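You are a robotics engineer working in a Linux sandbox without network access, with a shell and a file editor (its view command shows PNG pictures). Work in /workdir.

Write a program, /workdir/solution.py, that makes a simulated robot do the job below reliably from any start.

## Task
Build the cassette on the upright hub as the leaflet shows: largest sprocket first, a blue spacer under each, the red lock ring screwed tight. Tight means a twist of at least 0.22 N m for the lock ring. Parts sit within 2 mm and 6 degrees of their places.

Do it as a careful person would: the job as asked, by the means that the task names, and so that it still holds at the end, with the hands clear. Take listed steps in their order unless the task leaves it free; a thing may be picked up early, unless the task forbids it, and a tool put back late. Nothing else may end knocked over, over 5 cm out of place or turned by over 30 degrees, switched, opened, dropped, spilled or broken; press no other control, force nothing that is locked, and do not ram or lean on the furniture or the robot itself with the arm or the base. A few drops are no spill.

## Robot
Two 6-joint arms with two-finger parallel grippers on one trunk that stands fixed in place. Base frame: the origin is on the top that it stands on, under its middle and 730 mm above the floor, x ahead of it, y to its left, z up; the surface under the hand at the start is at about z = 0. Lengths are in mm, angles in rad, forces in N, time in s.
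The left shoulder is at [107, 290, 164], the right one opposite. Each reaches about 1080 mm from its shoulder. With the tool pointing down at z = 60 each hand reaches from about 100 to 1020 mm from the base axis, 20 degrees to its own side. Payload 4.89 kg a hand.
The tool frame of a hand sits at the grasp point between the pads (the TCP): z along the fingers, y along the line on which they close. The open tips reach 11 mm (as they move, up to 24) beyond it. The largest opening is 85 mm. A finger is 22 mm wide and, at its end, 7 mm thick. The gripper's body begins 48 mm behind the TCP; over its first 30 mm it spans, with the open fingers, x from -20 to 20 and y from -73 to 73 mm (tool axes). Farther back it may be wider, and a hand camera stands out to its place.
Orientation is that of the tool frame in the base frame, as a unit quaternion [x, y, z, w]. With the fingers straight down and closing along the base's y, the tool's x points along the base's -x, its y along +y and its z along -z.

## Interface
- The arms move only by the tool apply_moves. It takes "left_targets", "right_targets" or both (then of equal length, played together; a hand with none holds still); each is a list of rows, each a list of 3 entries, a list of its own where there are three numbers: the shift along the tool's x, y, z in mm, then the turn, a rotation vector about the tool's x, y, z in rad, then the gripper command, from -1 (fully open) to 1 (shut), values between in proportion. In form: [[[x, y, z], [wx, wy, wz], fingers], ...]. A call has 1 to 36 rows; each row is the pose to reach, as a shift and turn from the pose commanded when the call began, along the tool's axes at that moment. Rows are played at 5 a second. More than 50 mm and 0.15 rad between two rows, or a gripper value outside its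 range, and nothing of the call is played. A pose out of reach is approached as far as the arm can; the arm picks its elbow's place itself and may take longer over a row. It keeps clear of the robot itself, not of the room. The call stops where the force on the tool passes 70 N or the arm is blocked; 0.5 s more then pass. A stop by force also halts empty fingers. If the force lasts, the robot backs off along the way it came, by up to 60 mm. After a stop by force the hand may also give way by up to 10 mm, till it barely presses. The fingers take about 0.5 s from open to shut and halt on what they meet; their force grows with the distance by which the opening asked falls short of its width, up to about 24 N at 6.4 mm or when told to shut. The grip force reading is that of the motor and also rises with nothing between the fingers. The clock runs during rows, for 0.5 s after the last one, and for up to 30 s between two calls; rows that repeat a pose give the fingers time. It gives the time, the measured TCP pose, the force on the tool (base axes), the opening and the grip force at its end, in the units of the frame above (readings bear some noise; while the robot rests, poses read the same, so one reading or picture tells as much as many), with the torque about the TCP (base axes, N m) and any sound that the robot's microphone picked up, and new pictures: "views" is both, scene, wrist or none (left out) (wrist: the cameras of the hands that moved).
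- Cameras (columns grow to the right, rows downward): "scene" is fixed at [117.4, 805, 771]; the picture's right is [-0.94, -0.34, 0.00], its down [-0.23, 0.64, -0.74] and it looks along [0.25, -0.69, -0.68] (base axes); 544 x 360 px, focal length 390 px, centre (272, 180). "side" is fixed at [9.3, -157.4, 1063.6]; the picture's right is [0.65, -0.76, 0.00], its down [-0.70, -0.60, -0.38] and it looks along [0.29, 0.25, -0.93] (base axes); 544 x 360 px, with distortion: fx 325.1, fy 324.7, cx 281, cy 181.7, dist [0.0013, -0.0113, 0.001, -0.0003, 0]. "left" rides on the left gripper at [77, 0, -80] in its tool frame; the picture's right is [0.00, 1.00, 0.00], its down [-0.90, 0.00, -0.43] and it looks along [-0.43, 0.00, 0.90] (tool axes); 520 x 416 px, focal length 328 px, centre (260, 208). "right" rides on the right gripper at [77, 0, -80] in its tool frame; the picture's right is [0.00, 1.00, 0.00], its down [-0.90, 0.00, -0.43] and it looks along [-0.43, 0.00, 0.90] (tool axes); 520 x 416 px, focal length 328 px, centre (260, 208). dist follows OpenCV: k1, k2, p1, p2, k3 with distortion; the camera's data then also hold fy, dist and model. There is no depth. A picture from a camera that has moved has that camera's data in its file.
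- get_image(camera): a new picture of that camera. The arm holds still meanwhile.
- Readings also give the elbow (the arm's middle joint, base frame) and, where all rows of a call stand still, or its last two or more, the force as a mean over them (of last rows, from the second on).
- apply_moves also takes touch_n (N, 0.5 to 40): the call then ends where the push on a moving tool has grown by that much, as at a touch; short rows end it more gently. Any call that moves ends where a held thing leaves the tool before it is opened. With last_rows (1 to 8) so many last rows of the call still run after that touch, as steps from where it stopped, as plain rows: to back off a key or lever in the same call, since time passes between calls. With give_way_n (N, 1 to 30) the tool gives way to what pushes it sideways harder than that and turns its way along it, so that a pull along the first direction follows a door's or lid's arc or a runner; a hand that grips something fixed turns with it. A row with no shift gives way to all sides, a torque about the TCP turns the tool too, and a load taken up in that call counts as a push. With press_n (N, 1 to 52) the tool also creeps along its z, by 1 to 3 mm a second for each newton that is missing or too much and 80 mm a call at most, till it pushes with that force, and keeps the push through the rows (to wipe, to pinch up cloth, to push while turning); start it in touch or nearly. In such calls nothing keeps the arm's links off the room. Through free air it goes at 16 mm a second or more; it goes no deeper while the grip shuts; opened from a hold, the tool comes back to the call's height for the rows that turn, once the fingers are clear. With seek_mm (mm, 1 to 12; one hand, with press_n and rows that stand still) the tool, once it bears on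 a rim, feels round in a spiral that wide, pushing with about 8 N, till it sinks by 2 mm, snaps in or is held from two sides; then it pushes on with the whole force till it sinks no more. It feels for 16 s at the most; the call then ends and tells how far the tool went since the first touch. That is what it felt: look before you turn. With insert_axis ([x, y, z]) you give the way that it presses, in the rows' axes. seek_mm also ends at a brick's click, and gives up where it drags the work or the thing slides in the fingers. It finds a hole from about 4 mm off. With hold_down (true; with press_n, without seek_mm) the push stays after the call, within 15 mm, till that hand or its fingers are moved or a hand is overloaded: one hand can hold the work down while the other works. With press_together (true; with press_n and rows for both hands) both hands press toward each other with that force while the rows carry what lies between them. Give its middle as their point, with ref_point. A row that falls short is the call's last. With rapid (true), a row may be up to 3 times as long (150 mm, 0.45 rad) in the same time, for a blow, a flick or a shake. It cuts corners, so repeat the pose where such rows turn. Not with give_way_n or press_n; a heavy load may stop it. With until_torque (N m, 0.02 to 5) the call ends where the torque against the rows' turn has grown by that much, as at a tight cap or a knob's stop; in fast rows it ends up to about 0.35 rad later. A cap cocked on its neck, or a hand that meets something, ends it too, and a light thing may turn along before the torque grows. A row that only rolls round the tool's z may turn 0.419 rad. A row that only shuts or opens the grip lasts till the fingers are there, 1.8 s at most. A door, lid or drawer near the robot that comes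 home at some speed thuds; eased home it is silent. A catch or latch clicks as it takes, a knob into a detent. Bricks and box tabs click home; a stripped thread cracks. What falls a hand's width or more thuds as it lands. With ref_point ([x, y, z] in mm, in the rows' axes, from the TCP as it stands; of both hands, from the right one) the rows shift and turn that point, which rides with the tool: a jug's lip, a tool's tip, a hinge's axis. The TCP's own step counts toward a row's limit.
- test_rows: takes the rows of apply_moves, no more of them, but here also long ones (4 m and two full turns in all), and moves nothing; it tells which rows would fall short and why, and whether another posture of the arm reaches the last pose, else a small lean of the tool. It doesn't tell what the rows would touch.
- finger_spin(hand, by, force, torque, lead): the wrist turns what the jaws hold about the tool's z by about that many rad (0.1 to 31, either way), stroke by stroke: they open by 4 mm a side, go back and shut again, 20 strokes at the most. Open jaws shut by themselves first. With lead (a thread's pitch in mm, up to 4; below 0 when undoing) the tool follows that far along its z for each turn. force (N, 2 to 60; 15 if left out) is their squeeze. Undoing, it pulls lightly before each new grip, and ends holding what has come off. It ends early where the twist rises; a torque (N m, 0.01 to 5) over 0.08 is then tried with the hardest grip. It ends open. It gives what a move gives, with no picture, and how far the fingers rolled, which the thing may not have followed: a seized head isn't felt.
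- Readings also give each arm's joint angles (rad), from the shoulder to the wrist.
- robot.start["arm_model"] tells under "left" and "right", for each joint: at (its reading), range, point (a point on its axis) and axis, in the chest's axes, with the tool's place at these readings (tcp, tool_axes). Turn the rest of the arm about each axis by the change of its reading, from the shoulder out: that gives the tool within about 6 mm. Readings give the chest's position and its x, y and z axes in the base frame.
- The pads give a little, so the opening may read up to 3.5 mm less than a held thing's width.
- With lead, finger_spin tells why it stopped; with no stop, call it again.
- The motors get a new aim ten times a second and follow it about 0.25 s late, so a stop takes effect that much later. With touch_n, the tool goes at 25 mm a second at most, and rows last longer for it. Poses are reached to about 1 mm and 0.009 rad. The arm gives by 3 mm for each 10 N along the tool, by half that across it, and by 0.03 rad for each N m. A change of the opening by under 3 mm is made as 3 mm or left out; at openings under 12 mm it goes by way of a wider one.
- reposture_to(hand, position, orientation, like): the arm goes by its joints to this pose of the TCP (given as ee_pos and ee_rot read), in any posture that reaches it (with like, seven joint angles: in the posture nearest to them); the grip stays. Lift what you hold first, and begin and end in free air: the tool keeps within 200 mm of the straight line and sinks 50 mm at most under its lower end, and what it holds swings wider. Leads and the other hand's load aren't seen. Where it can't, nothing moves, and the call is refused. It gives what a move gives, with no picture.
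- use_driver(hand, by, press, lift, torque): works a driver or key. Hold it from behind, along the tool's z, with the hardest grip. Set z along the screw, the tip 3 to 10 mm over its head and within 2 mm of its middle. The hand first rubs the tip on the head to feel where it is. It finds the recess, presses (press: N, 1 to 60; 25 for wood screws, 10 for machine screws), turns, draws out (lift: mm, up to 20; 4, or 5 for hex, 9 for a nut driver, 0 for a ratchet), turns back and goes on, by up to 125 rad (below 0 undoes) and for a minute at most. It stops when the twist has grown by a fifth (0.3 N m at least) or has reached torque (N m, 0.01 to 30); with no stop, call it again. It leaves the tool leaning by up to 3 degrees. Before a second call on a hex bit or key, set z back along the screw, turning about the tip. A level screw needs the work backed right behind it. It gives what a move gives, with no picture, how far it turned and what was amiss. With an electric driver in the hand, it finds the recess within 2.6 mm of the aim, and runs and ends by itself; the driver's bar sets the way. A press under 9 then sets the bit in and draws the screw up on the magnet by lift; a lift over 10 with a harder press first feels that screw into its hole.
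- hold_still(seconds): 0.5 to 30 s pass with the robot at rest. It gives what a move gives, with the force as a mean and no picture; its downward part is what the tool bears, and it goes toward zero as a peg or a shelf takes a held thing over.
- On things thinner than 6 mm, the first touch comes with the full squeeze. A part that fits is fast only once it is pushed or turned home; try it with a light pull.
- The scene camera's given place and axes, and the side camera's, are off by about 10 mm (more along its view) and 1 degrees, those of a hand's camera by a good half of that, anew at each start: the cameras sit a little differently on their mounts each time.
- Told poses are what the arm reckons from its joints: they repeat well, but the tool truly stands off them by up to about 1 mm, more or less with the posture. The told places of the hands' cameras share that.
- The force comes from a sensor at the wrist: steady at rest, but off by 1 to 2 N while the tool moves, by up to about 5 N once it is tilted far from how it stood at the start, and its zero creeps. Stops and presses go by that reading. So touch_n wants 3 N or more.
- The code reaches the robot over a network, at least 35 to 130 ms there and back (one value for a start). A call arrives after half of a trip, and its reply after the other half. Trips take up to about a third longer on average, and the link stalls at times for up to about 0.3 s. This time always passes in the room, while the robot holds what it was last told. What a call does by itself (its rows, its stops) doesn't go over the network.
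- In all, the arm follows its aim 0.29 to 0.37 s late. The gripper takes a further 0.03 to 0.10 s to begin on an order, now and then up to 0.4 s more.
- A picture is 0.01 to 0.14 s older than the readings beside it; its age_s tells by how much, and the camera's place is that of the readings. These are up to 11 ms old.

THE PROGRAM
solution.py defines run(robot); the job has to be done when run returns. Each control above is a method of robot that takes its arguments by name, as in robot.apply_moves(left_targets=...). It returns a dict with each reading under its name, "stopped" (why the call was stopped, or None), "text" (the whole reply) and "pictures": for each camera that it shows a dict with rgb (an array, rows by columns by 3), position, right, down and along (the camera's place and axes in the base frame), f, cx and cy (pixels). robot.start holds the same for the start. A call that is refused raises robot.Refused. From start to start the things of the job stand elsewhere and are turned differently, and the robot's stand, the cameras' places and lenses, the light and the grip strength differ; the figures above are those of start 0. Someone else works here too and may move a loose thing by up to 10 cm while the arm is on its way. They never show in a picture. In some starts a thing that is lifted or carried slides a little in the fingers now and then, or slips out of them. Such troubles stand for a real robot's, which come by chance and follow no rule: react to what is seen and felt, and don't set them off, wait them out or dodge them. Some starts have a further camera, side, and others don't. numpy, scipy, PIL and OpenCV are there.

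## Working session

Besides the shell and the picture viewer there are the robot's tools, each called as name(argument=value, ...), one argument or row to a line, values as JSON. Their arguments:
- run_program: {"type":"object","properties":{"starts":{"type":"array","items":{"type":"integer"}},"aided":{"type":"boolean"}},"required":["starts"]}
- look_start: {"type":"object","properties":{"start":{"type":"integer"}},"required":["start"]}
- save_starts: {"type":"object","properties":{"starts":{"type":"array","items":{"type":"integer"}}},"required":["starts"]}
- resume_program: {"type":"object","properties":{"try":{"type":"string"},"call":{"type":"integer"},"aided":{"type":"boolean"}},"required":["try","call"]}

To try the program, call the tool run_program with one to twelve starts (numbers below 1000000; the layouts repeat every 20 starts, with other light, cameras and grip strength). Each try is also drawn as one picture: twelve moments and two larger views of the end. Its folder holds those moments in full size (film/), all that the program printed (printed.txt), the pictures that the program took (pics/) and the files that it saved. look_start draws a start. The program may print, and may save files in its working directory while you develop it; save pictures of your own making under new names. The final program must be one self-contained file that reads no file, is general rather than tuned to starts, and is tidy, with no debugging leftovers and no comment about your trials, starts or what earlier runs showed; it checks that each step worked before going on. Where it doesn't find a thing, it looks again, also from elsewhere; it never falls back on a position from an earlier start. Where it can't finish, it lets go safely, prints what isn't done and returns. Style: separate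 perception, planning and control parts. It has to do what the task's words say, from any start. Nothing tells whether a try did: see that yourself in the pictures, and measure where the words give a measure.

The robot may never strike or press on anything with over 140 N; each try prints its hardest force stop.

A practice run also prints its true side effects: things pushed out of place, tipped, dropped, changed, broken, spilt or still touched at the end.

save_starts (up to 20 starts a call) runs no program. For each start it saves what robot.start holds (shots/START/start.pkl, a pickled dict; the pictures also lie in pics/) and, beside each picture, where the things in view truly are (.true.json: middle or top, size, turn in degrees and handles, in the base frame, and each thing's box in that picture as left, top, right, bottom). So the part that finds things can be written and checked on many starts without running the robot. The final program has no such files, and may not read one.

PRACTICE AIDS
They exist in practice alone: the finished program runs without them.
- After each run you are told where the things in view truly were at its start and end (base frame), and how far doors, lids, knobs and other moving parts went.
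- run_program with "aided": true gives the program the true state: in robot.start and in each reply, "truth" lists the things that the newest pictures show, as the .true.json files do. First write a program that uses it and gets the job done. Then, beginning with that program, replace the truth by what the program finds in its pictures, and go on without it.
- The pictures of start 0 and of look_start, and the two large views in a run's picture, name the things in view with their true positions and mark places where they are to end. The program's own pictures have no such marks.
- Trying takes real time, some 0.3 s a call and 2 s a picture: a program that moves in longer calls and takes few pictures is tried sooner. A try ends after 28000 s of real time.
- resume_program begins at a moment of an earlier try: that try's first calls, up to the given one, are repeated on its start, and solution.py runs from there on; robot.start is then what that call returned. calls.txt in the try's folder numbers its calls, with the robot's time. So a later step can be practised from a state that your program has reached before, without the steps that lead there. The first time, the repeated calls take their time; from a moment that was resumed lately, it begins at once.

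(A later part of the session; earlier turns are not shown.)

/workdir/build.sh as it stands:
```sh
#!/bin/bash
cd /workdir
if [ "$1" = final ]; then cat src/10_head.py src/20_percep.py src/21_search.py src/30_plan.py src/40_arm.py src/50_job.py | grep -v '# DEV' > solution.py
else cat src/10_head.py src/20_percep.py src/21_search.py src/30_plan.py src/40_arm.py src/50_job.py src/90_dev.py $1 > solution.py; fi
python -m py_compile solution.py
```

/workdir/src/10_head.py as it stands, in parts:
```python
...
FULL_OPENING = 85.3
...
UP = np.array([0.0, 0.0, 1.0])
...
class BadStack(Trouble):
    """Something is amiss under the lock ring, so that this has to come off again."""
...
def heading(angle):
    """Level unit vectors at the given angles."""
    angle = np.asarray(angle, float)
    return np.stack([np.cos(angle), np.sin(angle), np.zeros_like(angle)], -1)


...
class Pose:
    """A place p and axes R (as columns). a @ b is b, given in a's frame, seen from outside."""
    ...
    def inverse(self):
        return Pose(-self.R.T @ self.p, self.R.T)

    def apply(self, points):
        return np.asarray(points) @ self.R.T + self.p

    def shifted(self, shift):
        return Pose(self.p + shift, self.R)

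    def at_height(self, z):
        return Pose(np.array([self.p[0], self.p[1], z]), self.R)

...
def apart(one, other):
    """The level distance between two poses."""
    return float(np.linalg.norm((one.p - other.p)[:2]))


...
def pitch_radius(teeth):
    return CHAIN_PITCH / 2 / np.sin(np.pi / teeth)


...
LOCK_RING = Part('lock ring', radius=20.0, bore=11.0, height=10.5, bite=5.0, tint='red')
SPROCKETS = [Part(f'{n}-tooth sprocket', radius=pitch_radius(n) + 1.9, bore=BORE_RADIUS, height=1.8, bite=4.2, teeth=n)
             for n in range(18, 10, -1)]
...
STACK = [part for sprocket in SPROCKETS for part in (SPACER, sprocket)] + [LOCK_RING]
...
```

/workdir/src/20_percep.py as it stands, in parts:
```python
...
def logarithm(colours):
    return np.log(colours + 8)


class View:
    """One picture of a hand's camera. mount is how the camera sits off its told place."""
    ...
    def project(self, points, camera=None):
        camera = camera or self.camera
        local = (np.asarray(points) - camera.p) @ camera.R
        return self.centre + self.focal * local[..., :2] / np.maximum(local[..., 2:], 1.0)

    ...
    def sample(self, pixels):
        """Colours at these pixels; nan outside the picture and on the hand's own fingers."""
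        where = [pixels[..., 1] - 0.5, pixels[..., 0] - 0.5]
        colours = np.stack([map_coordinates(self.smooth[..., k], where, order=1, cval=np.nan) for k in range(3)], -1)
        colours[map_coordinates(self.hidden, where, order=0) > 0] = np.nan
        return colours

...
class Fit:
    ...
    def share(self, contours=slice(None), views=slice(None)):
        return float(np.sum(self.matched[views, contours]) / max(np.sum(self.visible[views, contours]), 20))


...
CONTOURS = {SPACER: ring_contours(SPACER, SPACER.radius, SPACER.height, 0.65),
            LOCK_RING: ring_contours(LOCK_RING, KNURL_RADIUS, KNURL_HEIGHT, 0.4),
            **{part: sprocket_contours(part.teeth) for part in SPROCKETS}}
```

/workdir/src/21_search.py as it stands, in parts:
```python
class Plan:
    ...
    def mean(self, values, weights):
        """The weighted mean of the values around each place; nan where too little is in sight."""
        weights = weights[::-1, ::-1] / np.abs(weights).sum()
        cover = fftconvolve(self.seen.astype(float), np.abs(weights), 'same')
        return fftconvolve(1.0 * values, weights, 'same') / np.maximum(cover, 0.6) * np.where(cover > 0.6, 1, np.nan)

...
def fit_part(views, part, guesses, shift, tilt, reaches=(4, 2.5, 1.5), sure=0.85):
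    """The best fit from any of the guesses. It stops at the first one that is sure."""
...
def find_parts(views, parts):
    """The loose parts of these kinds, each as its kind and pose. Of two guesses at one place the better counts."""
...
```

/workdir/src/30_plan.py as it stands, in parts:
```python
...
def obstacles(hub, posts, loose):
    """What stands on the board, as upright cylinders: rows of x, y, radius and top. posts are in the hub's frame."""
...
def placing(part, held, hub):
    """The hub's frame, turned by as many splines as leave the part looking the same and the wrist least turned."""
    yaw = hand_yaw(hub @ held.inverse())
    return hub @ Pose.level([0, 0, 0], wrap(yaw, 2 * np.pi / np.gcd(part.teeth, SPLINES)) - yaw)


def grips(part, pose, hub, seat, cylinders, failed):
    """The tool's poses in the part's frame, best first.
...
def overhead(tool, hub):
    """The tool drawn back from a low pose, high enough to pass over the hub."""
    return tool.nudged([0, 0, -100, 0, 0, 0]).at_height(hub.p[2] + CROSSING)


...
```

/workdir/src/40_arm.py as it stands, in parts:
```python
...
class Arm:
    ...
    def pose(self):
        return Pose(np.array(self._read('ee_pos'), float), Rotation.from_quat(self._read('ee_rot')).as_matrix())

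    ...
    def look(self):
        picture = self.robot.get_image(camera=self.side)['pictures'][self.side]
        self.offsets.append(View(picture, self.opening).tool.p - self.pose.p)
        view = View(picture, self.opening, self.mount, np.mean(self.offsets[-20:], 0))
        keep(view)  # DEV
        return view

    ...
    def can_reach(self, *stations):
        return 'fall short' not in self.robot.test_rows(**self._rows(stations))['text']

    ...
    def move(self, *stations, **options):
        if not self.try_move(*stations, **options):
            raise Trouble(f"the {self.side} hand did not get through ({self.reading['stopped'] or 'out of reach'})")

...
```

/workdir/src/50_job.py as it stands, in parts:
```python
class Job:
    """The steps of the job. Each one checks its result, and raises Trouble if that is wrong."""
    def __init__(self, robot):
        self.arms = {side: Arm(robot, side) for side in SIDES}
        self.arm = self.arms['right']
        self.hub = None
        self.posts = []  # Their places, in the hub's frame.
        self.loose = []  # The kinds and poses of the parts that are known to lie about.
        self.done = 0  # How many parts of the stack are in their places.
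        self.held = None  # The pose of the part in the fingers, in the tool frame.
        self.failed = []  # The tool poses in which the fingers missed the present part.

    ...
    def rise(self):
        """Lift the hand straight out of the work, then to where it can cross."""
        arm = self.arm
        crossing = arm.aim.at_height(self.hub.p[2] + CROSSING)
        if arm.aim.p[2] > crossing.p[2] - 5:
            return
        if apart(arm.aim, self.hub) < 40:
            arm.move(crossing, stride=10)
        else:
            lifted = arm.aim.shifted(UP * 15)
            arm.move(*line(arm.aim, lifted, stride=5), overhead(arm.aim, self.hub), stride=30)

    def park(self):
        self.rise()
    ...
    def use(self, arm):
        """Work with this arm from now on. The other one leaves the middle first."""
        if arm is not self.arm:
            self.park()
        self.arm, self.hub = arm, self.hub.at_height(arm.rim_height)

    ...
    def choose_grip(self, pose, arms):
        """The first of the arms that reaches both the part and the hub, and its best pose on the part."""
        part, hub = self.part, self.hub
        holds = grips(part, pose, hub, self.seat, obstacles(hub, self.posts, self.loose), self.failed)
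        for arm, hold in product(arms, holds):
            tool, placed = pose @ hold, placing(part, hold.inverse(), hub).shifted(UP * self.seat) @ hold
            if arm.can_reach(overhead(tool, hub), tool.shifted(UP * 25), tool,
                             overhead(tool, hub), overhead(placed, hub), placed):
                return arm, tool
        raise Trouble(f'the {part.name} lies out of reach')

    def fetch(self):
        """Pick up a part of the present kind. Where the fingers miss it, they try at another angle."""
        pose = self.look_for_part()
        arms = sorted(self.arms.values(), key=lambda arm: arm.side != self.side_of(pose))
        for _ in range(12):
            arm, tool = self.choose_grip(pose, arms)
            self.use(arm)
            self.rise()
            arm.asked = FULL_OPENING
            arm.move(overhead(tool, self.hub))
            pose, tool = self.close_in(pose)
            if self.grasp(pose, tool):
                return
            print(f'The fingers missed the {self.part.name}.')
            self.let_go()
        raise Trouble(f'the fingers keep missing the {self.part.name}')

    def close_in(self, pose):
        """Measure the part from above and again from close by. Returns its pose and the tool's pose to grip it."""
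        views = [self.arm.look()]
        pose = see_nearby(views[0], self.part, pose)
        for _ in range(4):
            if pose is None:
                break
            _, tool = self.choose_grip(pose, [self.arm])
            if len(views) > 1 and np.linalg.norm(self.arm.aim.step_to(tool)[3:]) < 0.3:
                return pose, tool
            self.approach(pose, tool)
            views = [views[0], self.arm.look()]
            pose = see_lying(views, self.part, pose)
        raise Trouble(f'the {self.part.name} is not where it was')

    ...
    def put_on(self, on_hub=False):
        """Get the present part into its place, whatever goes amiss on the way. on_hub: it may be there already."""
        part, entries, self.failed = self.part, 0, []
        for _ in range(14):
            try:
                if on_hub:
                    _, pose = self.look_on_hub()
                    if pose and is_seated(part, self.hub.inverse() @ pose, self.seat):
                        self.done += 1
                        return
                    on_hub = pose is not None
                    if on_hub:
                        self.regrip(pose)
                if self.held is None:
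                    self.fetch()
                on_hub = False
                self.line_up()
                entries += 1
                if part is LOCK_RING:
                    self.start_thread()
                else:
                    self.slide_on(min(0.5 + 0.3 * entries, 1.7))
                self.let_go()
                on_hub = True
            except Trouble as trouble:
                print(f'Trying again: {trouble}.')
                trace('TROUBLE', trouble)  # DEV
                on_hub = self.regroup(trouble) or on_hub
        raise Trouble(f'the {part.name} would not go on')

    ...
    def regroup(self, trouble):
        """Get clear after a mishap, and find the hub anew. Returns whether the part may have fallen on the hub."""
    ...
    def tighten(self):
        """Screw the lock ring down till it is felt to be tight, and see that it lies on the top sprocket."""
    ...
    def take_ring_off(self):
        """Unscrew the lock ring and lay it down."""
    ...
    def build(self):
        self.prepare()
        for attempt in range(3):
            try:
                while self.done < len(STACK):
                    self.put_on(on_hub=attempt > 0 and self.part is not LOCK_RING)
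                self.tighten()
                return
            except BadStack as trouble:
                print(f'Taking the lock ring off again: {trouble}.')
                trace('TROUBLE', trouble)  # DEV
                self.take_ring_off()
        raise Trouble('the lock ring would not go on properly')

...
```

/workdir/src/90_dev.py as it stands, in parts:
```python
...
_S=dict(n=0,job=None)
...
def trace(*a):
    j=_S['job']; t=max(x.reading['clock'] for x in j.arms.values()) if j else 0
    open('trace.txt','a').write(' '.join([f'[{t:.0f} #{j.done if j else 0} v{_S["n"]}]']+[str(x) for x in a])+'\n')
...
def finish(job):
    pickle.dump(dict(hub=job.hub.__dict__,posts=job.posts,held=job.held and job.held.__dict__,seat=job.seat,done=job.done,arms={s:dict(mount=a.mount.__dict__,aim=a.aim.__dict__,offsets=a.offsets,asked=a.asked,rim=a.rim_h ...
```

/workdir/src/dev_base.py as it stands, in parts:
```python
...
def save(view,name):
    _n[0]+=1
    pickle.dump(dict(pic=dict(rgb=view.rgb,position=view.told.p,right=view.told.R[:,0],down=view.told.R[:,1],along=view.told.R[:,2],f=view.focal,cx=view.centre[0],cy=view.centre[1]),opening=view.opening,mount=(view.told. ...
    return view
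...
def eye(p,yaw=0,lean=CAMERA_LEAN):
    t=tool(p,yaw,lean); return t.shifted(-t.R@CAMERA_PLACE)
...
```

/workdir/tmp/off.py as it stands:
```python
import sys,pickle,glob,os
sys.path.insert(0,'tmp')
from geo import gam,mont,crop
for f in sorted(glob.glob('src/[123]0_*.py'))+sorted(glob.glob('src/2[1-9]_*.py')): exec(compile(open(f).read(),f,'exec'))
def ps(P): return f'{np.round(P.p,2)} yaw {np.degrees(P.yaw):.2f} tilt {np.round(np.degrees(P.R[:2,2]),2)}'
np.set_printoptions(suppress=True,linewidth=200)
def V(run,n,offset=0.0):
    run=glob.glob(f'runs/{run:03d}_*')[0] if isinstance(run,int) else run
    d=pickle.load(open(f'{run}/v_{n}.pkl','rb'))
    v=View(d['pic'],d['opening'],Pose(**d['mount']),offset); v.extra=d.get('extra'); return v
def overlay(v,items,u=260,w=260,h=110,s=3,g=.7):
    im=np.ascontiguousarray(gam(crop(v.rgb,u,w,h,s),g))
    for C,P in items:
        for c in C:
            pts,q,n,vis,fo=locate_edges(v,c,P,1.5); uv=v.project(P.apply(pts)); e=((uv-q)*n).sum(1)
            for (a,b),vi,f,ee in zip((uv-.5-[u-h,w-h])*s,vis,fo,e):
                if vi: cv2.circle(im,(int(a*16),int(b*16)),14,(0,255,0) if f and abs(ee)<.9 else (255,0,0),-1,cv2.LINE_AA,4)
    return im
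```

```bash
cd /workdir && python - <<'E'
import re
p='src/40_arm.py'; s=open(p).read()
s=s.replace("""        picture = self.robot.get_image(camera=self.side)['pictures'][self.side]
        self.offsets.append(View(picture, self.opening).tool.p - self.pose.p)
        view = View(picture, self.opening, self.mount, np.mean(self.offsets[-20:], 0))
""","""        \"\"\"A new view. Its told place is off the arm's readings by one amount along the tool and one in the room.\"\"\"
        picture = self.robot.get_image(camera=self.side)['pictures'][self.side]
        tool = View(picture, self.opening).tool
        self.offsets.append((np.c_[tool.R, np.eye(3)], tool.p - self.pose.p))
        terms, offsets = map(np.concatenate, zip(*self.offsets))
        amounts = np.linalg.solve(terms.T @ terms + 0.002 * np.eye(6), terms.T @ offsets)
        view = View(picture, self.opening, self.mount, terms[-3:] @ amounts)
""")
open(p,'w').write(s)
p='src/50_job.py'; s=open(p).read()
s=s.replace("""        if apart(arm.aim, self.hub) < 40:
            arm.move(crossing, stride=10)
        else:
""","""        if apart(arm.aim, self.hub) < 40:
            if self.held is not None:  # A part that is jammed must not take the hub along.
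                arm.move(arm.aim.shifted(UP * 4))
                arm.move(arm.aim.at_height(max(arm.aim.p[2], crossing.p[2] - 30)), stride=4, touch_n=9)
            arm.move(crossing, stride=10)
        else:
""")
s=s.replace("""        \"\"\"The first of the arms that reaches both the part and the hub, and its best pose on the part.\"\"\"
        part, hub = self.part, self.hub
        holds = grips(part, pose, hub, self.seat, obstacles(hub, self.posts, self.loose), self.failed)
        for arm, hold in product(arms, holds):
            tool, placed = pose @ hold, placing(part, hold.inverse(), hub).shifted(UP * self.seat) @ hold
            if arm.can_reach(overhead(tool, hub), tool.shifted(UP * 25), tool,
                             overhead(tool, hub), overhead(placed, hub), placed):
                return arm, tool
""","""        \"\"\"Go over to the first of the arms that reaches both the part and the hub. Returns its best pose on the part.\"\"\"
        part, hub = self.part, self.hub
        holds = grips(part, pose, hub, self.seat, obstacles(hub, self.posts, self.loose), self.failed)
        for arm, hold in product(arms, holds):
            self.use(arm)
            tool, placed = pose @ hold, placing(part, hold.inverse(), hub).shifted(UP * self.seat) @ hold
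            if arm.can_reach(overhead(tool, hub), tool.shifted(UP * 25), tool,
                             overhead(tool, hub), overhead(placed, hub), placed):
                return tool
""")
s=s.replace("""            arm, tool = self.choose_grip(pose, arms)
            self.use(arm)
            self.rise()
            arm.asked = FULL_OPENING
            arm.move(overhead(tool, self.hub))
""","""            tool = self.choose_grip(pose, arms)
            self.rise()
            self.arm.asked = FULL_OPENING
            self.arm.move(overhead(tool, self.hub))
""")
s=s.replace("_, tool = self.choose_grip","tool = self.choose_grip")
s=s.replace("""        for attempt in range(3):
            try:
                while self.done < len(STACK):
                    self.put_on(on_hub=attempt > 0 and self.part is not LOCK_RING)
                self.tighten()
                return
            except BadStack as trouble:
                print(f'Taking the lock ring off again: {trouble}.')
                trace('TROUBLE', trouble)  # DEV
                self.take_ring_off()
""","""        for attempt in range(4):
            while self.done < len(STACK):
                self.put_on(on_hub=attempt > 0)
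            try:
                self.tighten()
                return
            except BadStack as trouble:
                print(f'Taking the lock ring off again: {trouble}.')
                trace('TROUBLE', trouble)  # DEV
                self.take_ring_off()
            except Trouble as trouble:
                self.regroup(trouble)
                self.done -= 1
""")
s=s.replace("""                print(f'Trying again: {trouble}.')
                trace('TROUBLE', trouble)  # DEV
                on_hub = self.regroup""","""                on_hub = self.regroup""")
s=s.replace("""        arm = self.arm
        lost = self.held""","""        print(f'Trying again: {trouble}.')
        trace('TROUBLE', trouble)  # DEV
        arm = self.arm
        lost = self.held""")
open(p,'w').write(s)
E
cat > src/dev12.py <<'E'
_turn=Job.turn_ring
def _turn_once(self,top,turns):
    r=_turn(self,top,1 if turns>0 and _S.get('undo') else turns)
    if _S.pop('undo',0): raise BadStack('test')
    return r
Job.turn_ring=_turn_once
_run=run
def run(robot):
    _S['undo']=bool(np.linalg.norm(np.array(robot.start['right_ee_pos'])-[600,-123,292])<2)
    _run(robot)
E
sed -i 's/offsets=a.offsets,/offsets=a.offsets,/' src/90_dev.py; ./build.sh src/dev12.py && cat > tmp/brief.sh <<'E'
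#!/bin/bash
# brief.sh RUN : troubles and key lines of every start of a run
for d in runs/$1_*; do echo "== $d"; grep -E "TROUBLE|spin|felt|Error" $d/trace.txt | cut -c1-130; done
E
chmod +x tmp/brief.sh
```

```text
(no output)
```

run_program(
  starts=[41,62,83,104,146,50015,127,1009],
)

```text
start 41: the program ran to its end; ended at 1175 s after 674 calls; force stops 0; side effects: none; picture: runs/037_start41/film.png
truly, at the start (base frame, mm): cassette spacer middle [220.0, 235.0, 26.0], turned -90.0 degrees; eighteen tooth sprocket middle [417.0, -40.0, 25.0], turned -90.0 degrees; cassette spacer middle [220.0, 325.0, 26.0], turned -90.0 degrees; seventeen tooth sprocket middle [213.0, -145.0, 25.0], turned -73.0 degrees; cassette spacer middle [220.0, 415.0, 26.0], turned -90.0 degrees; sixteen tooth sprocket middle [417.0, -250.0, 25.0], turned -56.0 degrees; cassette spacer middle [315.0, 235.0, 26.0], turned -90.0 degrees; fifteen tooth sprocket middle [315.0, -145.0, 25.0], turned -39.0 degrees; cassette spacer middle [315.0, 325.0, 26.0], turned -90.0 degrees; fourteen tooth sprocket middle [417.0, -145.0, 25.0], turned -22.0 degrees; cassette spacer middle [315.0, 415.0, 26.0], turned -90.0 degrees; thirteen tooth sprocket middle [213.0, -40.0, 25.0], turned -5.0 degrees; cassette spacer middle [410.0, 235.0, 26.0], turned -90.0 degrees; twelve tooth sprocket middle [315.0, -250.0, 25.0], turned 12.0 degrees; cassette spacer middle [410.0, 325.0, 26.0], turned -90.0 degrees; eleven tooth sprocket middle [315.0, -40.0, 25.0], turned 29.0 degrees
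truly, at the end (base frame, mm): cassette spacer middle [335.0, 95.0, 97.0], turned -100.0 degrees; eighteen tooth sprocket middle [335.0, 95.0, 100.0], turned -90.0 degrees; cassette spacer middle [335.0, 95.0, 102.0], turned -100.0 degrees; seventeen tooth sprocket middle [335.0, 95.0, 105.0], turned -90.0 degrees; cassette spacer middle [335.0, 95.0, 107.0], turned -100.0 degrees; sixteen tooth sprocket middle [335.0, 95.0, 109.0], turned -90.0 degrees; cassette spacer middle [335.0, 95.0, 112.0], turned -101.0 degrees; fifteen tooth sprocket middle [335.0, 95.0, 114.0], turned -90.0 degrees; cassette spacer middle [335.0, 95.0, 117.0], turned -100.0 degrees; fourteen tooth sprocket middle [335.0, 95.0, 119.0], turned -90.0 degrees; cassette spacer middle [335.0, 95.0, 121.0], turned -100.0 degrees; thirteen tooth sprocket middle [335.0, 95.0, 124.0], turned -90.0 degrees; cassette spacer middle [335.0, 95.0, 126.0], turned -101.0 degrees; twelve tooth sprocket middle [335.0, 95.0, 129.0], turned 28.0 degrees; cassette spacer middle [335.0, 95.0, 131.0], turned -101.0 degrees; eleven tooth sprocket middle [335.0, 95.0, 134.0], turned -91.0 degrees
Trying again: the 11-tooth sprocket is not where it was.
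Taking the lock ring off again: test.
The cassette is built and the lock ring is tight.

start 62: the program ran to its end; ended at 1022 s after 690 calls; force stops 0; side effects: none; picture: runs/037_start62/film.png
truly, at the start (base frame, mm): cassette spacer middle [270.0, 185.0, 26.0], turned -90.0 degrees; eighteen tooth sprocket middle [467.0, -90.0, 25.0], turned -90.0 degrees; cassette spacer middle [270.0, 275.0, 26.0], turned -90.0 degrees; seventeen tooth sprocket middle [263.0, -195.0, 25.0], turned -73.0 degrees; cassette spacer middle [270.0, 365.0, 26.0], turned -90.0 degrees; sixteen tooth sprocket middle [467.0, -300.0, 25.0], turned -56.0 degrees; cassette spacer middle [365.0, 185.0, 26.0], turned -90.0 degrees; fifteen tooth sprocket middle [365.0, -195.0, 25.0], turned -39.0 degrees; cassette spacer middle [365.0, 275.0, 26.0], turned -90.0 degrees; fourteen tooth sprocket middle [467.0, -195.0, 25.0], turned -22.0 degrees; cassette spacer middle [365.0, 365.0, 26.0], turned -90.0 degrees; thirteen tooth sprocket middle [263.0, -90.0, 25.0], turned -5.0 degrees; cassette spacer middle [460.0, 185.0, 26.0], turned -90.0 degrees; twelve tooth sprocket middle [365.0, -300.0, 25.0], turned 12.0 degrees; cassette spacer middle [460.0, 275.0, 26.0], turned -90.0 degrees; eleven tooth sprocket middle [365.0, -90.0, 25.0], turned 29.0 degrees
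truly, at the end (base frame, mm): cassette spacer middle [385.0, 45.0, 107.0], turned -100.0 degrees; eighteen tooth sprocket middle [385.0, 45.0, 100.0], turned -91.0 degrees; cassette spacer middle [385.0, 45.0, 102.0], turned -101.0 degrees; seventeen tooth sprocket middle [385.0, 45.0, 105.0], turned -90.0 degrees; cassette spacer middle [385.0, 45.0, 97.0], turned -100.0 degrees; sixteen tooth sprocket middle [385.0, 45.0, 109.0], turned -90.0 degrees; cassette spacer middle [385.0, 45.0, 121.0], turned -90.0 degrees; fifteen tooth sprocket middle [385.0, 45.0, 114.0], turned -89.0 degrees; cassette spacer middle [385.0, 45.0, 117.0], turned -99.0 degrees; fourteen tooth sprocket middle [385.0, 45.0, 119.0], turned -89.0 degrees; cassette spacer middle [385.0, 45.0, 112.0], turned -100.0 degrees; thirteen tooth sprocket middle [385.0, 45.0, 124.0], turned -90.0 degrees; cassette spacer middle [385.0, 45.0, 126.0], turned -100.0 degrees; twelve tooth sprocket middle [385.0, 45.0, 129.0], turned 31.0 degrees; cassette spacer middle [385.0, 45.0, 131.0], turned -99.0 degrees; eleven tooth sprocket middle [365.0, -90.0, 25.0], turned 29.0 degrees
Trying again: the 11-tooth sprocket is not where it was.
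Trying again: the 11-tooth sprocket is not where it was.
Trying again: the 11-tooth sprocket is not where it was.
Trying again: the 11-tooth sprocket is not where it was.
Trying again: the 11-tooth sprocket is not where it was.
Trying again: the 11-tooth sprocket is not where it was.
Trying again: the 11-tooth sprocket is not where it was.
Trying again: the 11-tooth sprocket is not where it was.
Trying again: the 11-tooth sprocket is not where it was.
Trying again: the 11-tooth sprocket is not where it was.
Trying again: the 11-tooth sprocket is not where it was.
Trying again: the 11-tooth sprocket is not where it was.
Trying again: the 11-tooth sprocket is not where it was.
Trying again: the 11-tooth sprocket is not where it was.
Not done (the 11-tooth sprocket would not go on): not on the hub: 11-tooth sprocket, lock ring; the lock ring is not known to be tight.

start 83: the program ran to its end; ended at 1077 s after 660 calls; force stops 0; side effects: none; picture: runs/037_start83/film.png
truly, at the start (base frame, mm): cassette spacer middle [220.0, 235.0, 26.0], turned -90.0 degrees; eighteen tooth sprocket middle [417.0, -40.0, 25.0], turned -90.0 degrees; cassette spacer middle [220.0, 325.0, 26.0], turned -90.0 degrees; seventeen tooth sprocket middle [213.0, -145.0, 25.0], turned -73.0 degrees; cassette spacer middle [220.0, 415.0, 26.0], turned -90.0 degrees; sixteen tooth sprocket middle [417.0, -250.0, 25.0], turned -56.0 degrees; cassette spacer middle [315.0, 235.0, 26.0], turned -90.0 degrees; fifteen tooth sprocket middle [315.0, -145.0, 25.0], turned -39.0 degrees; cassette spacer middle [315.0, 325.0, 26.0], turned -90.0 degrees; fourteen tooth sprocket middle [417.0, -145.0, 25.0], turned -22.0 degrees; cassette spacer middle [315.0,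 415.0, 26.0], turned -90.0 degrees; thirteen tooth sprocket middle [213.0, -40.0, 25.0], turned -5.0 degrees; cassette spacer middle [410.0, 235.0, 26.0], turned -90.0 degrees; twelve tooth sprocket middle [315.0, -250.0, 25.0], turned 12.0 degrees; cassette spacer middle [410.0, 325.0, 26.0], turned -90.0 degrees; eleven tooth sprocket middle [315.0, -40.0, 25.0], turned 29.0 degrees
truly, at the end (base frame, mm): cassette spacer middle [335.0, 95.0, 107.0], turned -100.0 degrees; eighteen tooth sprocket middle [335.0, 95.0, 100.0], turned -89.0 degrees; cassette spacer middle [335.0, 95.0, 97.0], turned -100.0 degrees; seventeen tooth sprocket middle [335.0, 95.0, 105.0], turned -90.0 degrees; cassette spacer middle [335.0, 95.0, 102.0], turned -100.0 degrees; sixteen tooth sprocket middle [335.0, 95.0, 109.0], turned -90.0 degrees; cassette spacer middle [335.0, 95.0, 121.0], turned -101.0 degrees; fifteen tooth sprocket middle [335.0, 95.0, 114.0], turned -90.0 degrees; cassette spacer middle [335.0, 95.0, 117.0], turned -100.0 degrees; fourteen tooth sprocket middle [335.0, 95.0, 119.0], turned -90.0 degrees; cassette spacer middle [335.0, 95.0, 112.0], turned -100.0 degrees; thirteen tooth sprocket middle [335.0, 95.0, 124.0], turned -90.0 degrees; cassette spacer middle [335.0, 95.0, 126.0], turned -87.0 degrees; twelve tooth sprocket middle [335.0, 95.0, 129.0], turned 29.0 degrees; cassette spacer middle [335.0, 95.0, 131.0], turned -102.0 degrees; eleven tooth sprocket middle [335.0, 95.0, 134.0], turned -92.0 degrees
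Taking the lock ring off again: the top sprocket has shifted under the lock ring.
The cassette is built and the lock ring is tight.

start 104: the program ran to its end; ended at 1032 s after 565 calls; force stops 0; side effects: none; picture: runs/037_start104/film.png
truly, at the start (base frame, mm): cassette spacer middle [270.0, 235.0, 26.0], turned -90.0 degrees; eighteen tooth sprocket middle [467.0, -40.0, 25.0], turned -90.0 degrees; cassette spacer middle [270.0, 325.0, 26.0], turned -90.0 degrees; seventeen tooth sprocket middle [263.0, -145.0, 25.0], turned -73.0 degrees; cassette spacer middle [270.0, 415.0, 26.0], turned -90.0 degrees; sixteen tooth sprocket middle [467.0, -250.0, 25.0], turned -56.0 degrees; cassette spacer middle [365.0, 235.0, 26.0], turned -90.0 degrees; fifteen tooth sprocket middle [365.0, -145.0, 25.0], turned -39.0 degrees; cassette spacer middle [365.0, 325.0, 26.0], turned -90.0 degrees; fourteen tooth sprocket middle [467.0, -145.0, 25.0], turned -22.0 degrees; cassette spacer middle [365.0, 415.0, 26.0], turned -90.0 degrees; thirteen tooth sprocket middle [263.0, -40.0, 25.0], turned -5.0 degrees; cassette spacer middle [460.0, 235.0, 26.0], turned -90.0 degrees; twelve tooth sprocket middle [365.0, -250.0, 25.0], turned 12.0 degrees; cassette spacer middle [460.0, 325.0, 26.0], turned -90.0 degrees; eleven tooth sprocket middle [365.0, -40.0, 25.0], turned 29.0 degrees
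truly, at the end (base frame, mm): cassette spacer middle [385.0, 95.0, 107.0], turned -100.0 degrees; eighteen tooth sprocket middle [385.0, 95.0, 100.0], turned -90.0 degrees; cassette spacer middle [385.0, 95.0, 102.0], turned -100.0 degrees; seventeen tooth sprocket middle [385.0, 95.0, 105.0], turned -90.0 degrees; cassette spacer middle [385.0, 95.0, 97.0], turned -100.0 degrees; sixteen tooth sprocket middle [385.0, 95.0, 109.0], turned -91.0 degrees; cassette spacer middle [385.0, 95.0, 121.0], turned -101.0 degrees; fifteen tooth sprocket middle [385.0, 95.0, 114.0], turned -90.0 degrees; cassette spacer middle [385.0, 95.0, 117.0], turned -100.0 degrees; fourteen tooth sprocket middle [385.0, 95.0, 119.0], turned -90.0 degrees; cassette spacer middle [385.0, 95.0, 112.0], turned -100.0 degrees; thirteen tooth sprocket middle [385.0, 95.0, 124.0], turned -90.0 degrees; cassette spacer middle [385.0, 95.0, 126.0], turned -100.0 degrees; twelve tooth sprocket middle [385.0, 95.0, 129.0], turned 29.0 degrees; cassette spacer middle [385.0, 95.0, 131.0], turned -100.0 degrees; eleven tooth sprocket middle [385.0, 95.0, 134.0], turned -91.0 degrees
Trying again: the 11-tooth sprocket is not where it was.
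The cassette is built and the lock ring is tight.

start 146: the program ran to its end; ended at 994 s after 539 calls; force stops 0; side effects: none; picture: runs/037_start146/film.png
truly, at the start (base frame, mm): cassette spacer middle [270.0, 235.0, 26.0], turned -90.0 degrees; eighteen tooth sprocket middle [467.0, -40.0, 25.0], turned -90.0 degrees; cassette spacer middle [270.0, 325.0, 26.0], turned -90.0 degrees; seventeen tooth sprocket middle [263.0, -145.0, 25.0], turned -73.0 degrees; cassette spacer middle [270.0, 415.0, 26.0], turned -90.0 degrees; sixteen tooth sprocket middle [467.0, -250.0, 25.0], turned -56.0 degrees; cassette spacer middle [365.0, 235.0, 26.0], turned -90.0 degrees; fifteen tooth sprocket middle [365.0, -145.0, 25.0], turned -39.0 degrees; cassette spacer middle [365.0, 325.0, 26.0], turned -90.0 degrees; fourteen tooth sprocket middle [467.0, -145.0, 25.0], turned -22.0 degrees; cassette spacer middle [365.0, 415.0, 26.0], turned -90.0 degrees; thirteen tooth sprocket middle [263.0, -40.0, 25.0], turned -5.0 degrees; cassette spacer middle [460.0, 235.0, 26.0], turned -90.0 degrees; twelve tooth sprocket middle [365.0, -250.0, 25.0], turned 12.0 degrees; cassette spacer middle [460.0, 325.0, 26.0], turned -90.0 degrees; eleven tooth sprocket middle [365.0, -40.0, 25.0], turned 29.0 degrees
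truly, at the end (base frame, mm): cassette spacer middle [385.0, 95.0, 107.0], turned -101.0 degrees; eighteen tooth sprocket middle [385.0, 95.0, 100.0], turned -90.0 degrees; cassette spacer middle [385.0, 95.0, 102.0], turned -100.0 degrees; seventeen tooth sprocket middle [385.0, 95.0, 105.0], turned -90.0 degrees; cassette spacer middle [385.0, 95.0, 97.0], turned -100.0 degrees; sixteen tooth sprocket middle [385.0, 95.0, 109.0], turned -90.0 degrees; cassette spacer middle [385.0, 95.0, 121.0], turned -100.0 degrees; fifteen tooth sprocket middle [385.0, 95.0, 114.0], turned -90.0 degrees; cassette spacer middle [385.0, 95.0, 117.0], turned -100.0 degrees; fourteen tooth sprocket middle [385.0, 95.0, 119.0], turned -90.0 degrees; cassette spacer middle [385.0, 95.0, 112.0], turned -100.0 degrees; thirteen tooth sprocket middle [385.0, 95.0, 124.0], turned -91.0 degrees; cassette spacer middle [385.0, 95.0, 131.0], turned -101.0 degrees; twelve tooth sprocket middle [385.0, 95.0, 129.0], turned 29.0 degrees; cassette spacer middle [385.0, 95.0, 126.0], turned -101.0 degrees; eleven tooth sprocket middle [385.0, 95.0, 133.0], turned -92.0 degrees
The cassette is built and the lock ring is tight.

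start 50015: the program ran to its end; ended at 1028 s after 629 calls; force stops 0; side effects: none; picture: runs/037_start50015/film.png
truly, at the start (base frame, mm): cassette spacer middle [220.0, 235.0, 26.0], turned -90.0 degrees; eighteen tooth sprocket middle [417.0, -40.0, 25.0], turned -90.0 degrees; cassette spacer middle [220.0, 325.0, 26.0], turned -90.0 degrees; seventeen tooth sprocket middle [213.0, -145.0, 25.0], turned -73.0 degrees; cassette spacer middle [220.0, 415.0, 26.0], turned -90.0 degrees; sixteen tooth sprocket middle [417.0, -250.0, 25.0], turned -56.0 degrees; cassette spacer middle [315.0, 235.0, 26.0], turned -90.0 degrees; fifteen tooth sprocket middle [315.0, -145.0, 25.0], turned -39.0 degrees; cassette spacer middle [315.0, 325.0, 26.0], turned -90.0 degrees; fourteen tooth sprocket middle [417.0, -145.0, 25.0], turned -22.0 degrees; cassette spacer middle [315.0, 415.0, 26.0], turned -90.0 degrees; thirteen tooth sprocket middle [213.0, -40.0, 25.0], turned -5.0 degrees; cassette spacer middle [410.0, 235.0, 26.0], turned -90.0 degrees; twelve tooth sprocket middle [315.0, -250.0, 25.0], turned 12.0 degrees; cassette spacer middle [410.0, 325.0, 26.0], turned -90.0 degrees; eleven tooth sprocket middle [315.0, -40.0, 25.0], turned 29.0 degrees
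truly, at the end (base frame, mm): cassette spacer middle [335.0, 95.0, 107.0], turned -100.0 degrees; eighteen tooth sprocket middle [335.0, 95.0, 100.0], turned -90.0 degrees; cassette spacer middle [335.0, 95.0, 102.0], turned -60.0 degrees; seventeen tooth sprocket middle [335.0, 95.0, 105.0], turned -90.0 degrees; cassette spacer middle [335.0, 95.0, 97.0], turned -100.0 degrees; sixteen tooth sprocket middle [335.0, 95.0, 109.0], turned -90.0 degrees; cassette spacer middle [335.0, 95.0, 121.0], turned -99.0 degrees; fifteen tooth sprocket middle [335.0, 95.0, 114.0], turned -90.0 degrees; cassette spacer middle [335.0, 95.0, 117.0], turned -99.0 degrees; fourteen tooth sprocket middle [335.0, 95.0, 119.0], turned -90.0 degrees; cassette spacer middle [335.0, 95.0, 112.0], turned -100.0 degrees; thirteen tooth sprocket middle [335.0, 95.0, 124.0], turned -90.0 degrees; cassette spacer middle [335.0, 95.0, 131.0], turned -101.0 degrees; twelve tooth sprocket middle [335.0, 95.0, 129.0], turned 29.0 degrees; cassette spacer middle [335.0, 95.0, 126.0], turned -100.0 degrees; eleven tooth sprocket middle [335.0, 95.0, 133.0], turned -91.0 degrees
Trying again: the 11-tooth sprocket is not where it was.
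The cassette is built and the lock ring is tight.

start 127: the program ran to its end; ended at 1033 s after 612 calls; force stops 0; side effects: none; picture: runs/037_start127/film.png
truly, at the start (base frame, mm): cassette spacer middle [220.0, 235.0, 26.0], turned -90.0 degrees; eighteen tooth sprocket middle [417.0, -40.0, 25.0], turned -90.0 degrees; cassette spacer middle [220.0, 325.0, 26.0], turned -90.0 degrees; seventeen tooth sprocket middle [213.0, -145.0, 25.0], turned -73.0 degrees; cassette spacer middle [220.0, 415.0, 26.0], turned -90.0 degrees; sixteen tooth sprocket middle [417.0, -250.0, 25.0], turned -56.0 degrees; cassette spacer middle [315.0, 235.0, 26.0], turned -90.0 degrees; fifteen tooth sprocket middle [315.0, -145.0, 25.0], turned -39.0 degrees; cassette spacer middle [315.0, 325.0, 26.0], turned -90.0 degrees; fourteen tooth sprocket middle [417.0, -145.0, 25.0], turned -22.0 degrees; cassette spacer middle [315.0, 415.0, 26.0], turned -90.0 degrees; thirteen tooth sprocket middle [213.0, -40.0, 25.0], turned -5.0 degrees; cassette spacer middle [410.0, 235.0, 26.0], turned -90.0 degrees; twelve tooth sprocket middle [315.0, -250.0, 25.0], turned 12.0 degrees; cassette spacer middle [410.0, 325.0, 26.0], turned -90.0 degrees; eleven tooth sprocket middle [315.0, -40.0, 25.0], turned 29.0 degrees
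truly, at the end (base frame, mm): cassette spacer middle [335.0, 95.0, 107.0], turned -100.0 degrees; eighteen tooth sprocket middle [335.0, 95.0, 100.0], turned -90.0 degrees; cassette spacer middle [335.0, 95.0, 102.0], turned -99.0 degrees; seventeen tooth sprocket middle [335.0, 95.0, 105.0], turned -89.0 degrees; sixteen tooth sprocket middle [335.0, 95.0, 109.0], turned -90.0 degrees; cassette spacer middle [335.0, 95.0, 121.0], turned -100.0 degrees; fifteen tooth sprocket middle [335.0, 95.0, 114.0], turned -90.0 degrees; cassette spacer middle [335.0, 95.0, 117.0], turned -99.0 degrees; fourteen tooth sprocket middle [335.0, 95.0, 119.0], turned -90.0 degrees; cassette spacer middle [335.0, 95.0, 112.0], turned -100.0 degrees; thirteen tooth sprocket middle [335.0, 95.0, 124.0], turned -90.0 degrees; cassette spacer middle [335.0, 95.0, 131.0], turned -100.0 degrees; twelve tooth sprocket middle [335.0, 95.0, 128.0], turned 29.0 degrees; cassette spacer middle [335.0, 95.0, 126.0], turned -62.0 degrees; eleven tooth sprocket middle [335.0, 95.0, 133.0], turned -90.0 degrees; lock ring middle [335.0, 95.0, 135.0], turned -50.0 degrees
The cassette is built and the lock ring is tight.

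start 1009: the program ran to its end; ended at 981 s after 776 calls; force stops 0; side effects: none; picture: runs/037_start1009/film.png
truly, at the start (base frame, mm): cassette spacer middle [220.0, 235.0, 26.0], turned -90.0 degrees; eighteen tooth sprocket middle [417.0, -40.0, 25.0], turned -90.0 degrees; cassette spacer middle [220.0, 325.0, 26.0], turned -90.0 degrees; seventeen tooth sprocket middle [213.0, -145.0, 25.0], turned -73.0 degrees; cassette spacer middle [220.0, 415.0, 26.0], turned -90.0 degrees; sixteen tooth sprocket middle [417.0, -250.0, 25.0], turned -56.0 degrees; cassette spacer middle [315.0, 235.0, 26.0], turned -90.0 degrees; fifteen tooth sprocket middle [315.0, -145.0, 25.0], turned -39.0 degrees; cassette spacer middle [315.0, 325.0, 26.0], turned -90.0 degrees; fourteen tooth sprocket middle [417.0, -145.0, 25.0], turned -22.0 degrees; cassette spacer middle [315.0, 415.0, 26.0], turned -90.0 degrees; thirteen tooth sprocket middle [213.0, -40.0, 25.0], turned -5.0 degrees; cassette spacer middle [410.0, 235.0, 26.0], turned -90.0 degrees; twelve tooth sprocket middle [315.0, -250.0, 25.0], turned 12.0 degrees; cassette spacer middle [410.0, 325.0, 26.0], turned -90.0 degrees; eleven tooth sprocket middle [315.0, -40.0, 25.0], turned 29.0 degrees
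truly, at the end (base frame, mm): cassette spacer middle [335.0, 95.0, 97.0], turned -100.0 degrees; eighteen tooth sprocket middle [335.0, 95.0, 100.0], turned -90.0 degrees; cassette spacer middle [335.0, 95.0, 102.0], turned -101.0 degrees; seventeen tooth sprocket middle [335.0, 95.0, 105.0], turned -90.0 degrees; cassette spacer middle [335.0, 95.0, 107.0], turned -100.0 degrees; sixteen tooth sprocket middle [335.0, 95.0, 109.0], turned -91.0 degrees; cassette spacer middle [335.0, 95.0, 112.0], turned -100.0 degrees; fifteen tooth sprocket middle [335.0, 95.0, 114.0], turned -89.0 degrees; cassette spacer middle [335.0, 95.0, 117.0], turned -100.0 degrees; fourteen tooth sprocket middle [335.0, 95.0, 119.0], turned -90.0 degrees; thirteen tooth sprocket middle [335.0, 95.0, 124.0], turned -90.0 degrees; cassette spacer middle [335.0, 95.0, 126.0], turned -100.0 degrees; twelve tooth sprocket middle [335.0, 95.0, 129.0], turned 30.0 degrees; cassette spacer middle [335.0, 95.0, 131.0], turned -92.0 degrees; eleven tooth sprocket middle [315.0, -40.0, 25.0], turned 29.0 degrees; lock ring middle [431.0, 443.0, 17.0], turned 84.0 degrees
Trying again: the 11-tooth sprocket is not where it was.
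Trying again: the 11-tooth sprocket is not where it was.
Trying again: the 11-tooth sprocket is not where it was.
Trying again: the 11-tooth sprocket is not where it was.
Trying again: the 11-tooth sprocket is not where it was.
Trying again: the 11-tooth sprocket is not where it was.
Trying again: the 11-tooth sprocket is not where it was.
Trying again: the 11-tooth sprocket is not where it was.
Trying again: the 11-tooth sprocket is not where it was.
Trying again: the 11-tooth sprocket is not where it was.
Trying again: the 11-tooth sprocket is not where it was.
Trying again: the 11-tooth sprocket is not where it was.
Trying again: the 11-tooth sprocket is not where it was.
Trying again: the 11-tooth sprocket is not where it was.
Not done (the 11-tooth sprocket would not go on): not on the hub: 11-tooth sprocket, lock ring; the lock ring is not known to be tight.
```

```bash
cd /workdir && tmp/brief.sh 037 | grep -v "not where it was" | head -70; grep -E "#15 " runs/037_start62/trace.txt | cut -c1-170 | head -12
```

```text
== runs/037_start1009
[27 #0 v6] felt 133.27 [-1.3 -1.4  7.6]
[69 #0 v14] felt 133.37 [-2.5  1.6 11.3]
== runs/037_start104
[28 #0 v6] felt 133.07 [-0.6 -1.7  7. ]
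[73 #0 v14] felt 133.27 [-2.9  1.1 10.3]
[925 #17 v111] spin 12.8 ['fingers rolled: 18.85', 'strokes: 7']
[1003 #17 v112] spin 10.2 ['fingers rolled: 18.85', 'strokes: 7']
[1025 #17 v113] spin 6.9 ['fingers rolled: 0.785', 'strokes: 2', 'stopped: the twist at the wrist rose to the torque asked for']
== runs/037_start127
[28 #0 v6] felt 133.07 [-1.6 -2.   7.7]
[74 #0 v14] felt 132.67 [-1.8  1.4  8.5]
[922 #17 v103] spin 13.4 ['fingers rolled: 18.85', 'strokes: 7']
[1000 #17 v104] spin 10.5 ['fingers rolled: 18.85', 'strokes: 7']
[1025 #17 v105] spin 7.1 ['fingers rolled: 1.396', 'strokes: 3', 'stopped: the twist at the wrist rose to the torque asked for']
== runs/037_start146
[26 #0 v6] felt 132.87 [-1.4 -1.2  6.9]
[71 #0 v14] felt 133.37 [-1.8  1.3  8.4]
[885 #17 v103] spin 13.2 ['fingers rolled: 18.85', 'strokes: 7']
[964 #17 v104] spin 10.2 ['fingers rolled: 18.85', 'strokes: 7']
[986 #17 v105] spin 7.5 ['fingers rolled: 0.803', 'strokes: 2', 'stopped: the twist at the wrist rose to the torque asked for']
== runs/037_start41
[28 #0 v6] felt 133.17 [-1.  -1.2  7.9]
[73 #0 v14] felt 132.97 [-2.1  0.8  8.4]
[884 #17 v111] spin 13.1 ['fingers rolled: 6.283', 'strokes: 3']
[884 #17 v111] TROUBLE test
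[932 #17 v112] spin 11.9 ['fingers rolled: -8.378', 'strokes: 4', 'stopped: it has come off its thread and is still held']
[1068 #17 v123] spin 12.8 ['fingers rolled: 18.85', 'strokes: 7']
[1145 #17 v124] spin 10.0 ['fingers rolled: 18.85', 'strokes: 7']
[1168 #17 v125] spin 7.0 ['fingers rolled: 0.873', 'strokes: 2', 'stopped: the twist at the wrist rose to the torque asked for']
== runs/037_start50015
[27 #0 v6] felt 133.27 [-0.1 -1.9  8.6]
[72 #0 v14] felt 132.97 [-0.9  1.1  8.1]
[922 #17 v111] spin 12.8 ['head pan, tilt: [0.131, 1.126]', 'fingers rolled: 18.85', 'strokes: 7']
[998 #17 v112] spin 9.9 ['head pan, tilt: [0.131, 1.126]', 'fingers rolled: 18.85', 'strokes: 7']
[1021 #17 v113] spin 6.9 ['head pan, tilt: [0.131, 1.126]', 'fingers rolled: 0.803', 'strokes: 2', 'stopped: the twist at the wris
== runs/037_start62
[27 #0 v6] felt 132.87 [-1.1 -1.5  7.4]
[74 #0 v14] felt 132.47 [-1.8  1.5  7.3]
== runs/037_start83
[26 #0 v6] felt 132.77 [-0.4 -1.2  7.7]
[71 #0 v14] felt 132.67 [-2.   1.3  8.6]
[791 #17 v103] TROUBLE the top sprocket has shifted under the lock ring
[840 #17 v104] spin 12.9 ['fingers rolled: -5.271', 'strokes: 6', 'stopped: it has come off its thread and is still held']
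[974 #17 v115] spin 12.7 ['fingers rolled: 18.85', 'strokes: 7']
[1049 #17 v116] spin 10.1 ['fingers rolled: 18.85', 'strokes: 7']
[1070 #17 v117] spin 6.9 ['fingers rolled: 0.803', 'strokes: 2', 'stopped: the twist at the wrist rose to the torque asked for']
[763 #15 v93] TROUBLE the 11-tooth sprocket is not where it was
[777 #15 v97] survey right False 11[364 -90  26] 11[214  42  -1]
[784 #15 v98] TROUBLE the 11-tooth sprocket is not where it was
[795 #15 v102] survey right False 11[364 -90  26] 11[224  36  10]
[802 #15 v103] TROUBLE the 11-tooth sprocket is not where it was
[814 #15 v107] survey right False 11[365 -90  26] 11[218  41   3]
[821 #15 v108] TROUBLE the 11-tooth sprocket is not where it was
[833 #15 v112] survey right False 11[365 -90  27] 11[221  39   8]
[840 #15 v113] TROUBLE the 11-tooth sprocket is not where it was
[852 #15 v117] survey right False 11[365 -90  27] 11[224  37   9]
[858 #15 v118] TROUBLE the 11-tooth sprocket is not where it was
[870 #15 v122] survey right False 11[364 -90  27] 11[226  32  14]
```

```bash
cd /workdir && cat > tmp/f11.py <<'E'
trace=lambda *a:None
exec(open('tmp/off.py').read())
from PIL import Image
run='runs/037_start62'
views=[V(run,n) for n in (95,96,97)]
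found=find_parts(views,[SPROCKETS[-1],LOCK_RING]); ims=[]
for part,pose in found:
    f=fit_part(views,part,[pose],(1,1,1),.05); print(part.name,ps(pose),round(f.share(),2),f.visible.tolist(),f.matched.tolist())
    for v in views[:2]:
        u,w=v.project(pose.p); ims.append(overlay(v,[(CONTOURS[part],pose)],int(u),int(w),45,3))
Image.fromarray(np.hstack(ims)).save('tmp/o.png')
E
OMP_NUM_THREADS=1 python tmp/f11.py; for d in runs/037_*; do grep -h "survey right" $d/trace.txt | head -1 | cut -c1-220; done; grep -h -B1 "not where" runs/037_start{41,104,50015}/trace.txt | cut -c1-150
```

```text
11-tooth sprocket [364.47 -89.66  25.84] yaw -3.85 tilt [-0.8 -0.1] 0.85 [[63, 24], [58, 30], [29, 30]] [[56, 16], [56, 28], [21, 21]]
11-tooth sprocket [214.25  42.46  -1.29] yaw 16.98 tilt [-23.37  -3.96] 0.65 [[53, 30], [30, 30], [0, 0]] [[27, 26], [19, 21], [0, 0]]
[34 #0 v9] survey right False 14[ 417 -145   24] 18[418 -40  24] 16[ 417 -250   25] 12[ 315 -250   25] 17[ 213 -144   24] 15[ 315 -145   25] 11[315 -39  24] 13[213 -39  24]
[36 #0 v9] survey right False 12[ 364 -250   26] 18[466 -41  25] 14[ 466 -145   25] 16[ 466 -250   25] 15[ 364 -145   26] 17[ 263 -145   25] 13[262 -41  25] 11[364 -41  25]
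[36 #0 v9] survey right False 16[ 416 -251   26] 14[ 416 -146   25] 18[417 -41  25] 12[ 314 -250   26] 15[ 315 -146   26] 11[315 -41  25] 13[213 -40  25] 17[ 213 -145   25]
[33 #0 v9] survey right False 12[ 365 -250   27] 14[ 467 -146   26] 18[467 -41  26] 16[ 467 -250   26] 17[ 263 -146   26] 15[ 365 -146   27] 11[365 -41  26] 13[263 -41  26]
[35 #0 v9] survey right False 18[417 -40  25] 14[ 417 -145   25] 16[ 417 -250   25] 12[ 315 -250   25] 15[ 315 -145   25] 11[314 -40  25] 17[ 213 -145   25] 13[212 -40  25]
[35 #0 v9] survey right False 12[ 314 -251   27] 14[ 417 -146   25] 15[ 315 -146   26] 16[ 416 -251   26] 11[315 -40  25] 18[417 -41  24] 13[213 -40  23] 17[ 213 -145   26]
[35 #0 v9] survey right False 12[ 364 -299   27] 15[ 364 -195   27] 14[ 466 -195   27] 13[263 -89  26] 16[ 466 -300   27] 18[466 -91  27] 11[364 -90  27] 17[ 263 -194   27]
[32 #0 v9] survey right False 12[ 315 -251   27] 14[ 417 -146   25] 11[315 -41  25] 16[ 416 -251   26] 13[214 -41  25] 15[ 315 -146   26] 18[417 -41  25] 17[ 213 -146   26]
[758 #14 v92] on hub [-0.0, -0.2, -1.1] y0.0 t[0.1, -1.0] want -0.4 [[72 69]] [[72 36]]
[762 #15 v93] TROUBLE the 11-tooth sprocket is not where it was
--
[753 #14 v92] on hub [-0.1, 0.1, -1.1] y0.0 t[-0.7, -0.3] want -0.4 [[72 69]] [[70 51]]
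[756 #15 v93] TROUBLE the 11-tooth sprocket is not where it was
--
[748 #14 v92] on hub [0.2, 0.1, -1.1] y-0.0 t[0.8, -0.0] want -0.4 [[72 69]] [[68 44]]
[756 #15 v93] TROUBLE the 11-tooth sprocket is not where it was
```

View /workdir/tmp/o.png

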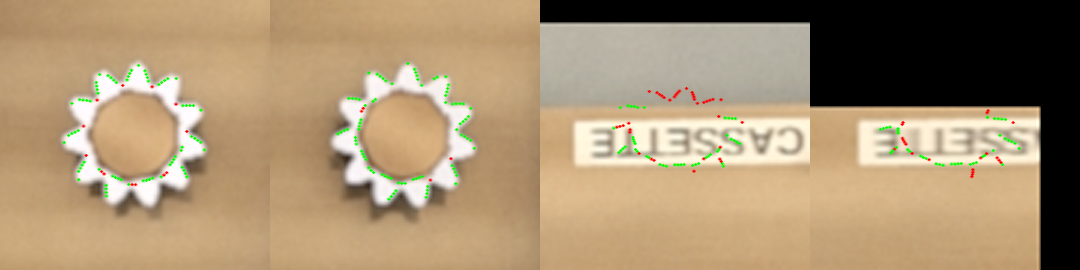

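```bash
cd /workdir && cat > tmp/surv.py <<'E'
trace=lambda *a:None
exec(open('tmp/off.py').read())
import re
def surveys(run):
    for l in open(run+'/trace.txt'):
        m=re.match(r'\[\d+ #(\d+) v(\d+)\] survey (\w+) (\w+)',l)
        if m:
            done,n,side,wide=int(m[1]),int(m[2]),m[3],m[4]=='True'
            yield done,n,side,wide,l
def teeth_score(view,part,pose):
    a=np.arange(2*part.teeth)*np.pi/part.teeth; r=pitch_radius(part.teeth)-0.6
    c=logarithm(view.sample(view.project(pose.apply(heading(a)*r))))
    d=c[1::2]-(c[::2]+np.roll(c[::2],-1,0))/2; d=d[~np.isnan(d[:,0])]
    if len(d)<5: return np.nan
    return np.linalg.norm(d.mean(0))/np.sqrt((d**2).sum(1).mean())
if __name__=='__main__':
  rows=[]
  for run in sorted(glob.glob('runs/03[57]_*')):
    seen=0
    for done,n,side,wide,l in surveys(run):
        if done==15:
            seen+=1
            if seen>4: continue
        elif done>0 and not wide: continue
        views=[V(run,k) for k in range(n-(5 if wide else 2),n+1)]; views=[v for v in views if v.extra['side']==side and v.camera.p[2]<390]
        hub=Pose(**views[0].extra['hub'])
        for part,pose in find_parts(views,[p for p in dict.fromkeys(STACK[done:]) if p.teeth]):
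            f=fit_part(views,part,[pose],(1,1,1),.05)
            true=abs(pose.p[2]-25.8)<3 and pose.tilt<.1 and pose.p[1]<hub.p[1]-120
            rows.append((true,round(f.share(),2),round(f.share(0),2),round(np.nanmedian([teeth_score(v,part,pose) for v in views]),2),part.teeth,run[-5:],side,np.round(pose.p-hub.p*[1,1,0]).tolist()))
  T=np.array([r[1:4] for r in rows if r[0]]); print(len(T),np.percentile(T,[0,2,10,50],axis=0))
  for r in rows:
    if not r[0]: print(r[1:])
E
time OMP_NUM_THREADS=1 python tmp/surv.py 2>&1 | sed 's/np.float64//g' | tail -40
```

```text
Traceback (most recent call last):
  File "/workdir/tmp/surv.py", line 26, in <module>
    hub=Pose(**views[0].extra['hub'])
               ~~~~~^^^
IndexError: list index out of range
real	0m6.053s
user	0m5.180s
sys	0m0.789s
```

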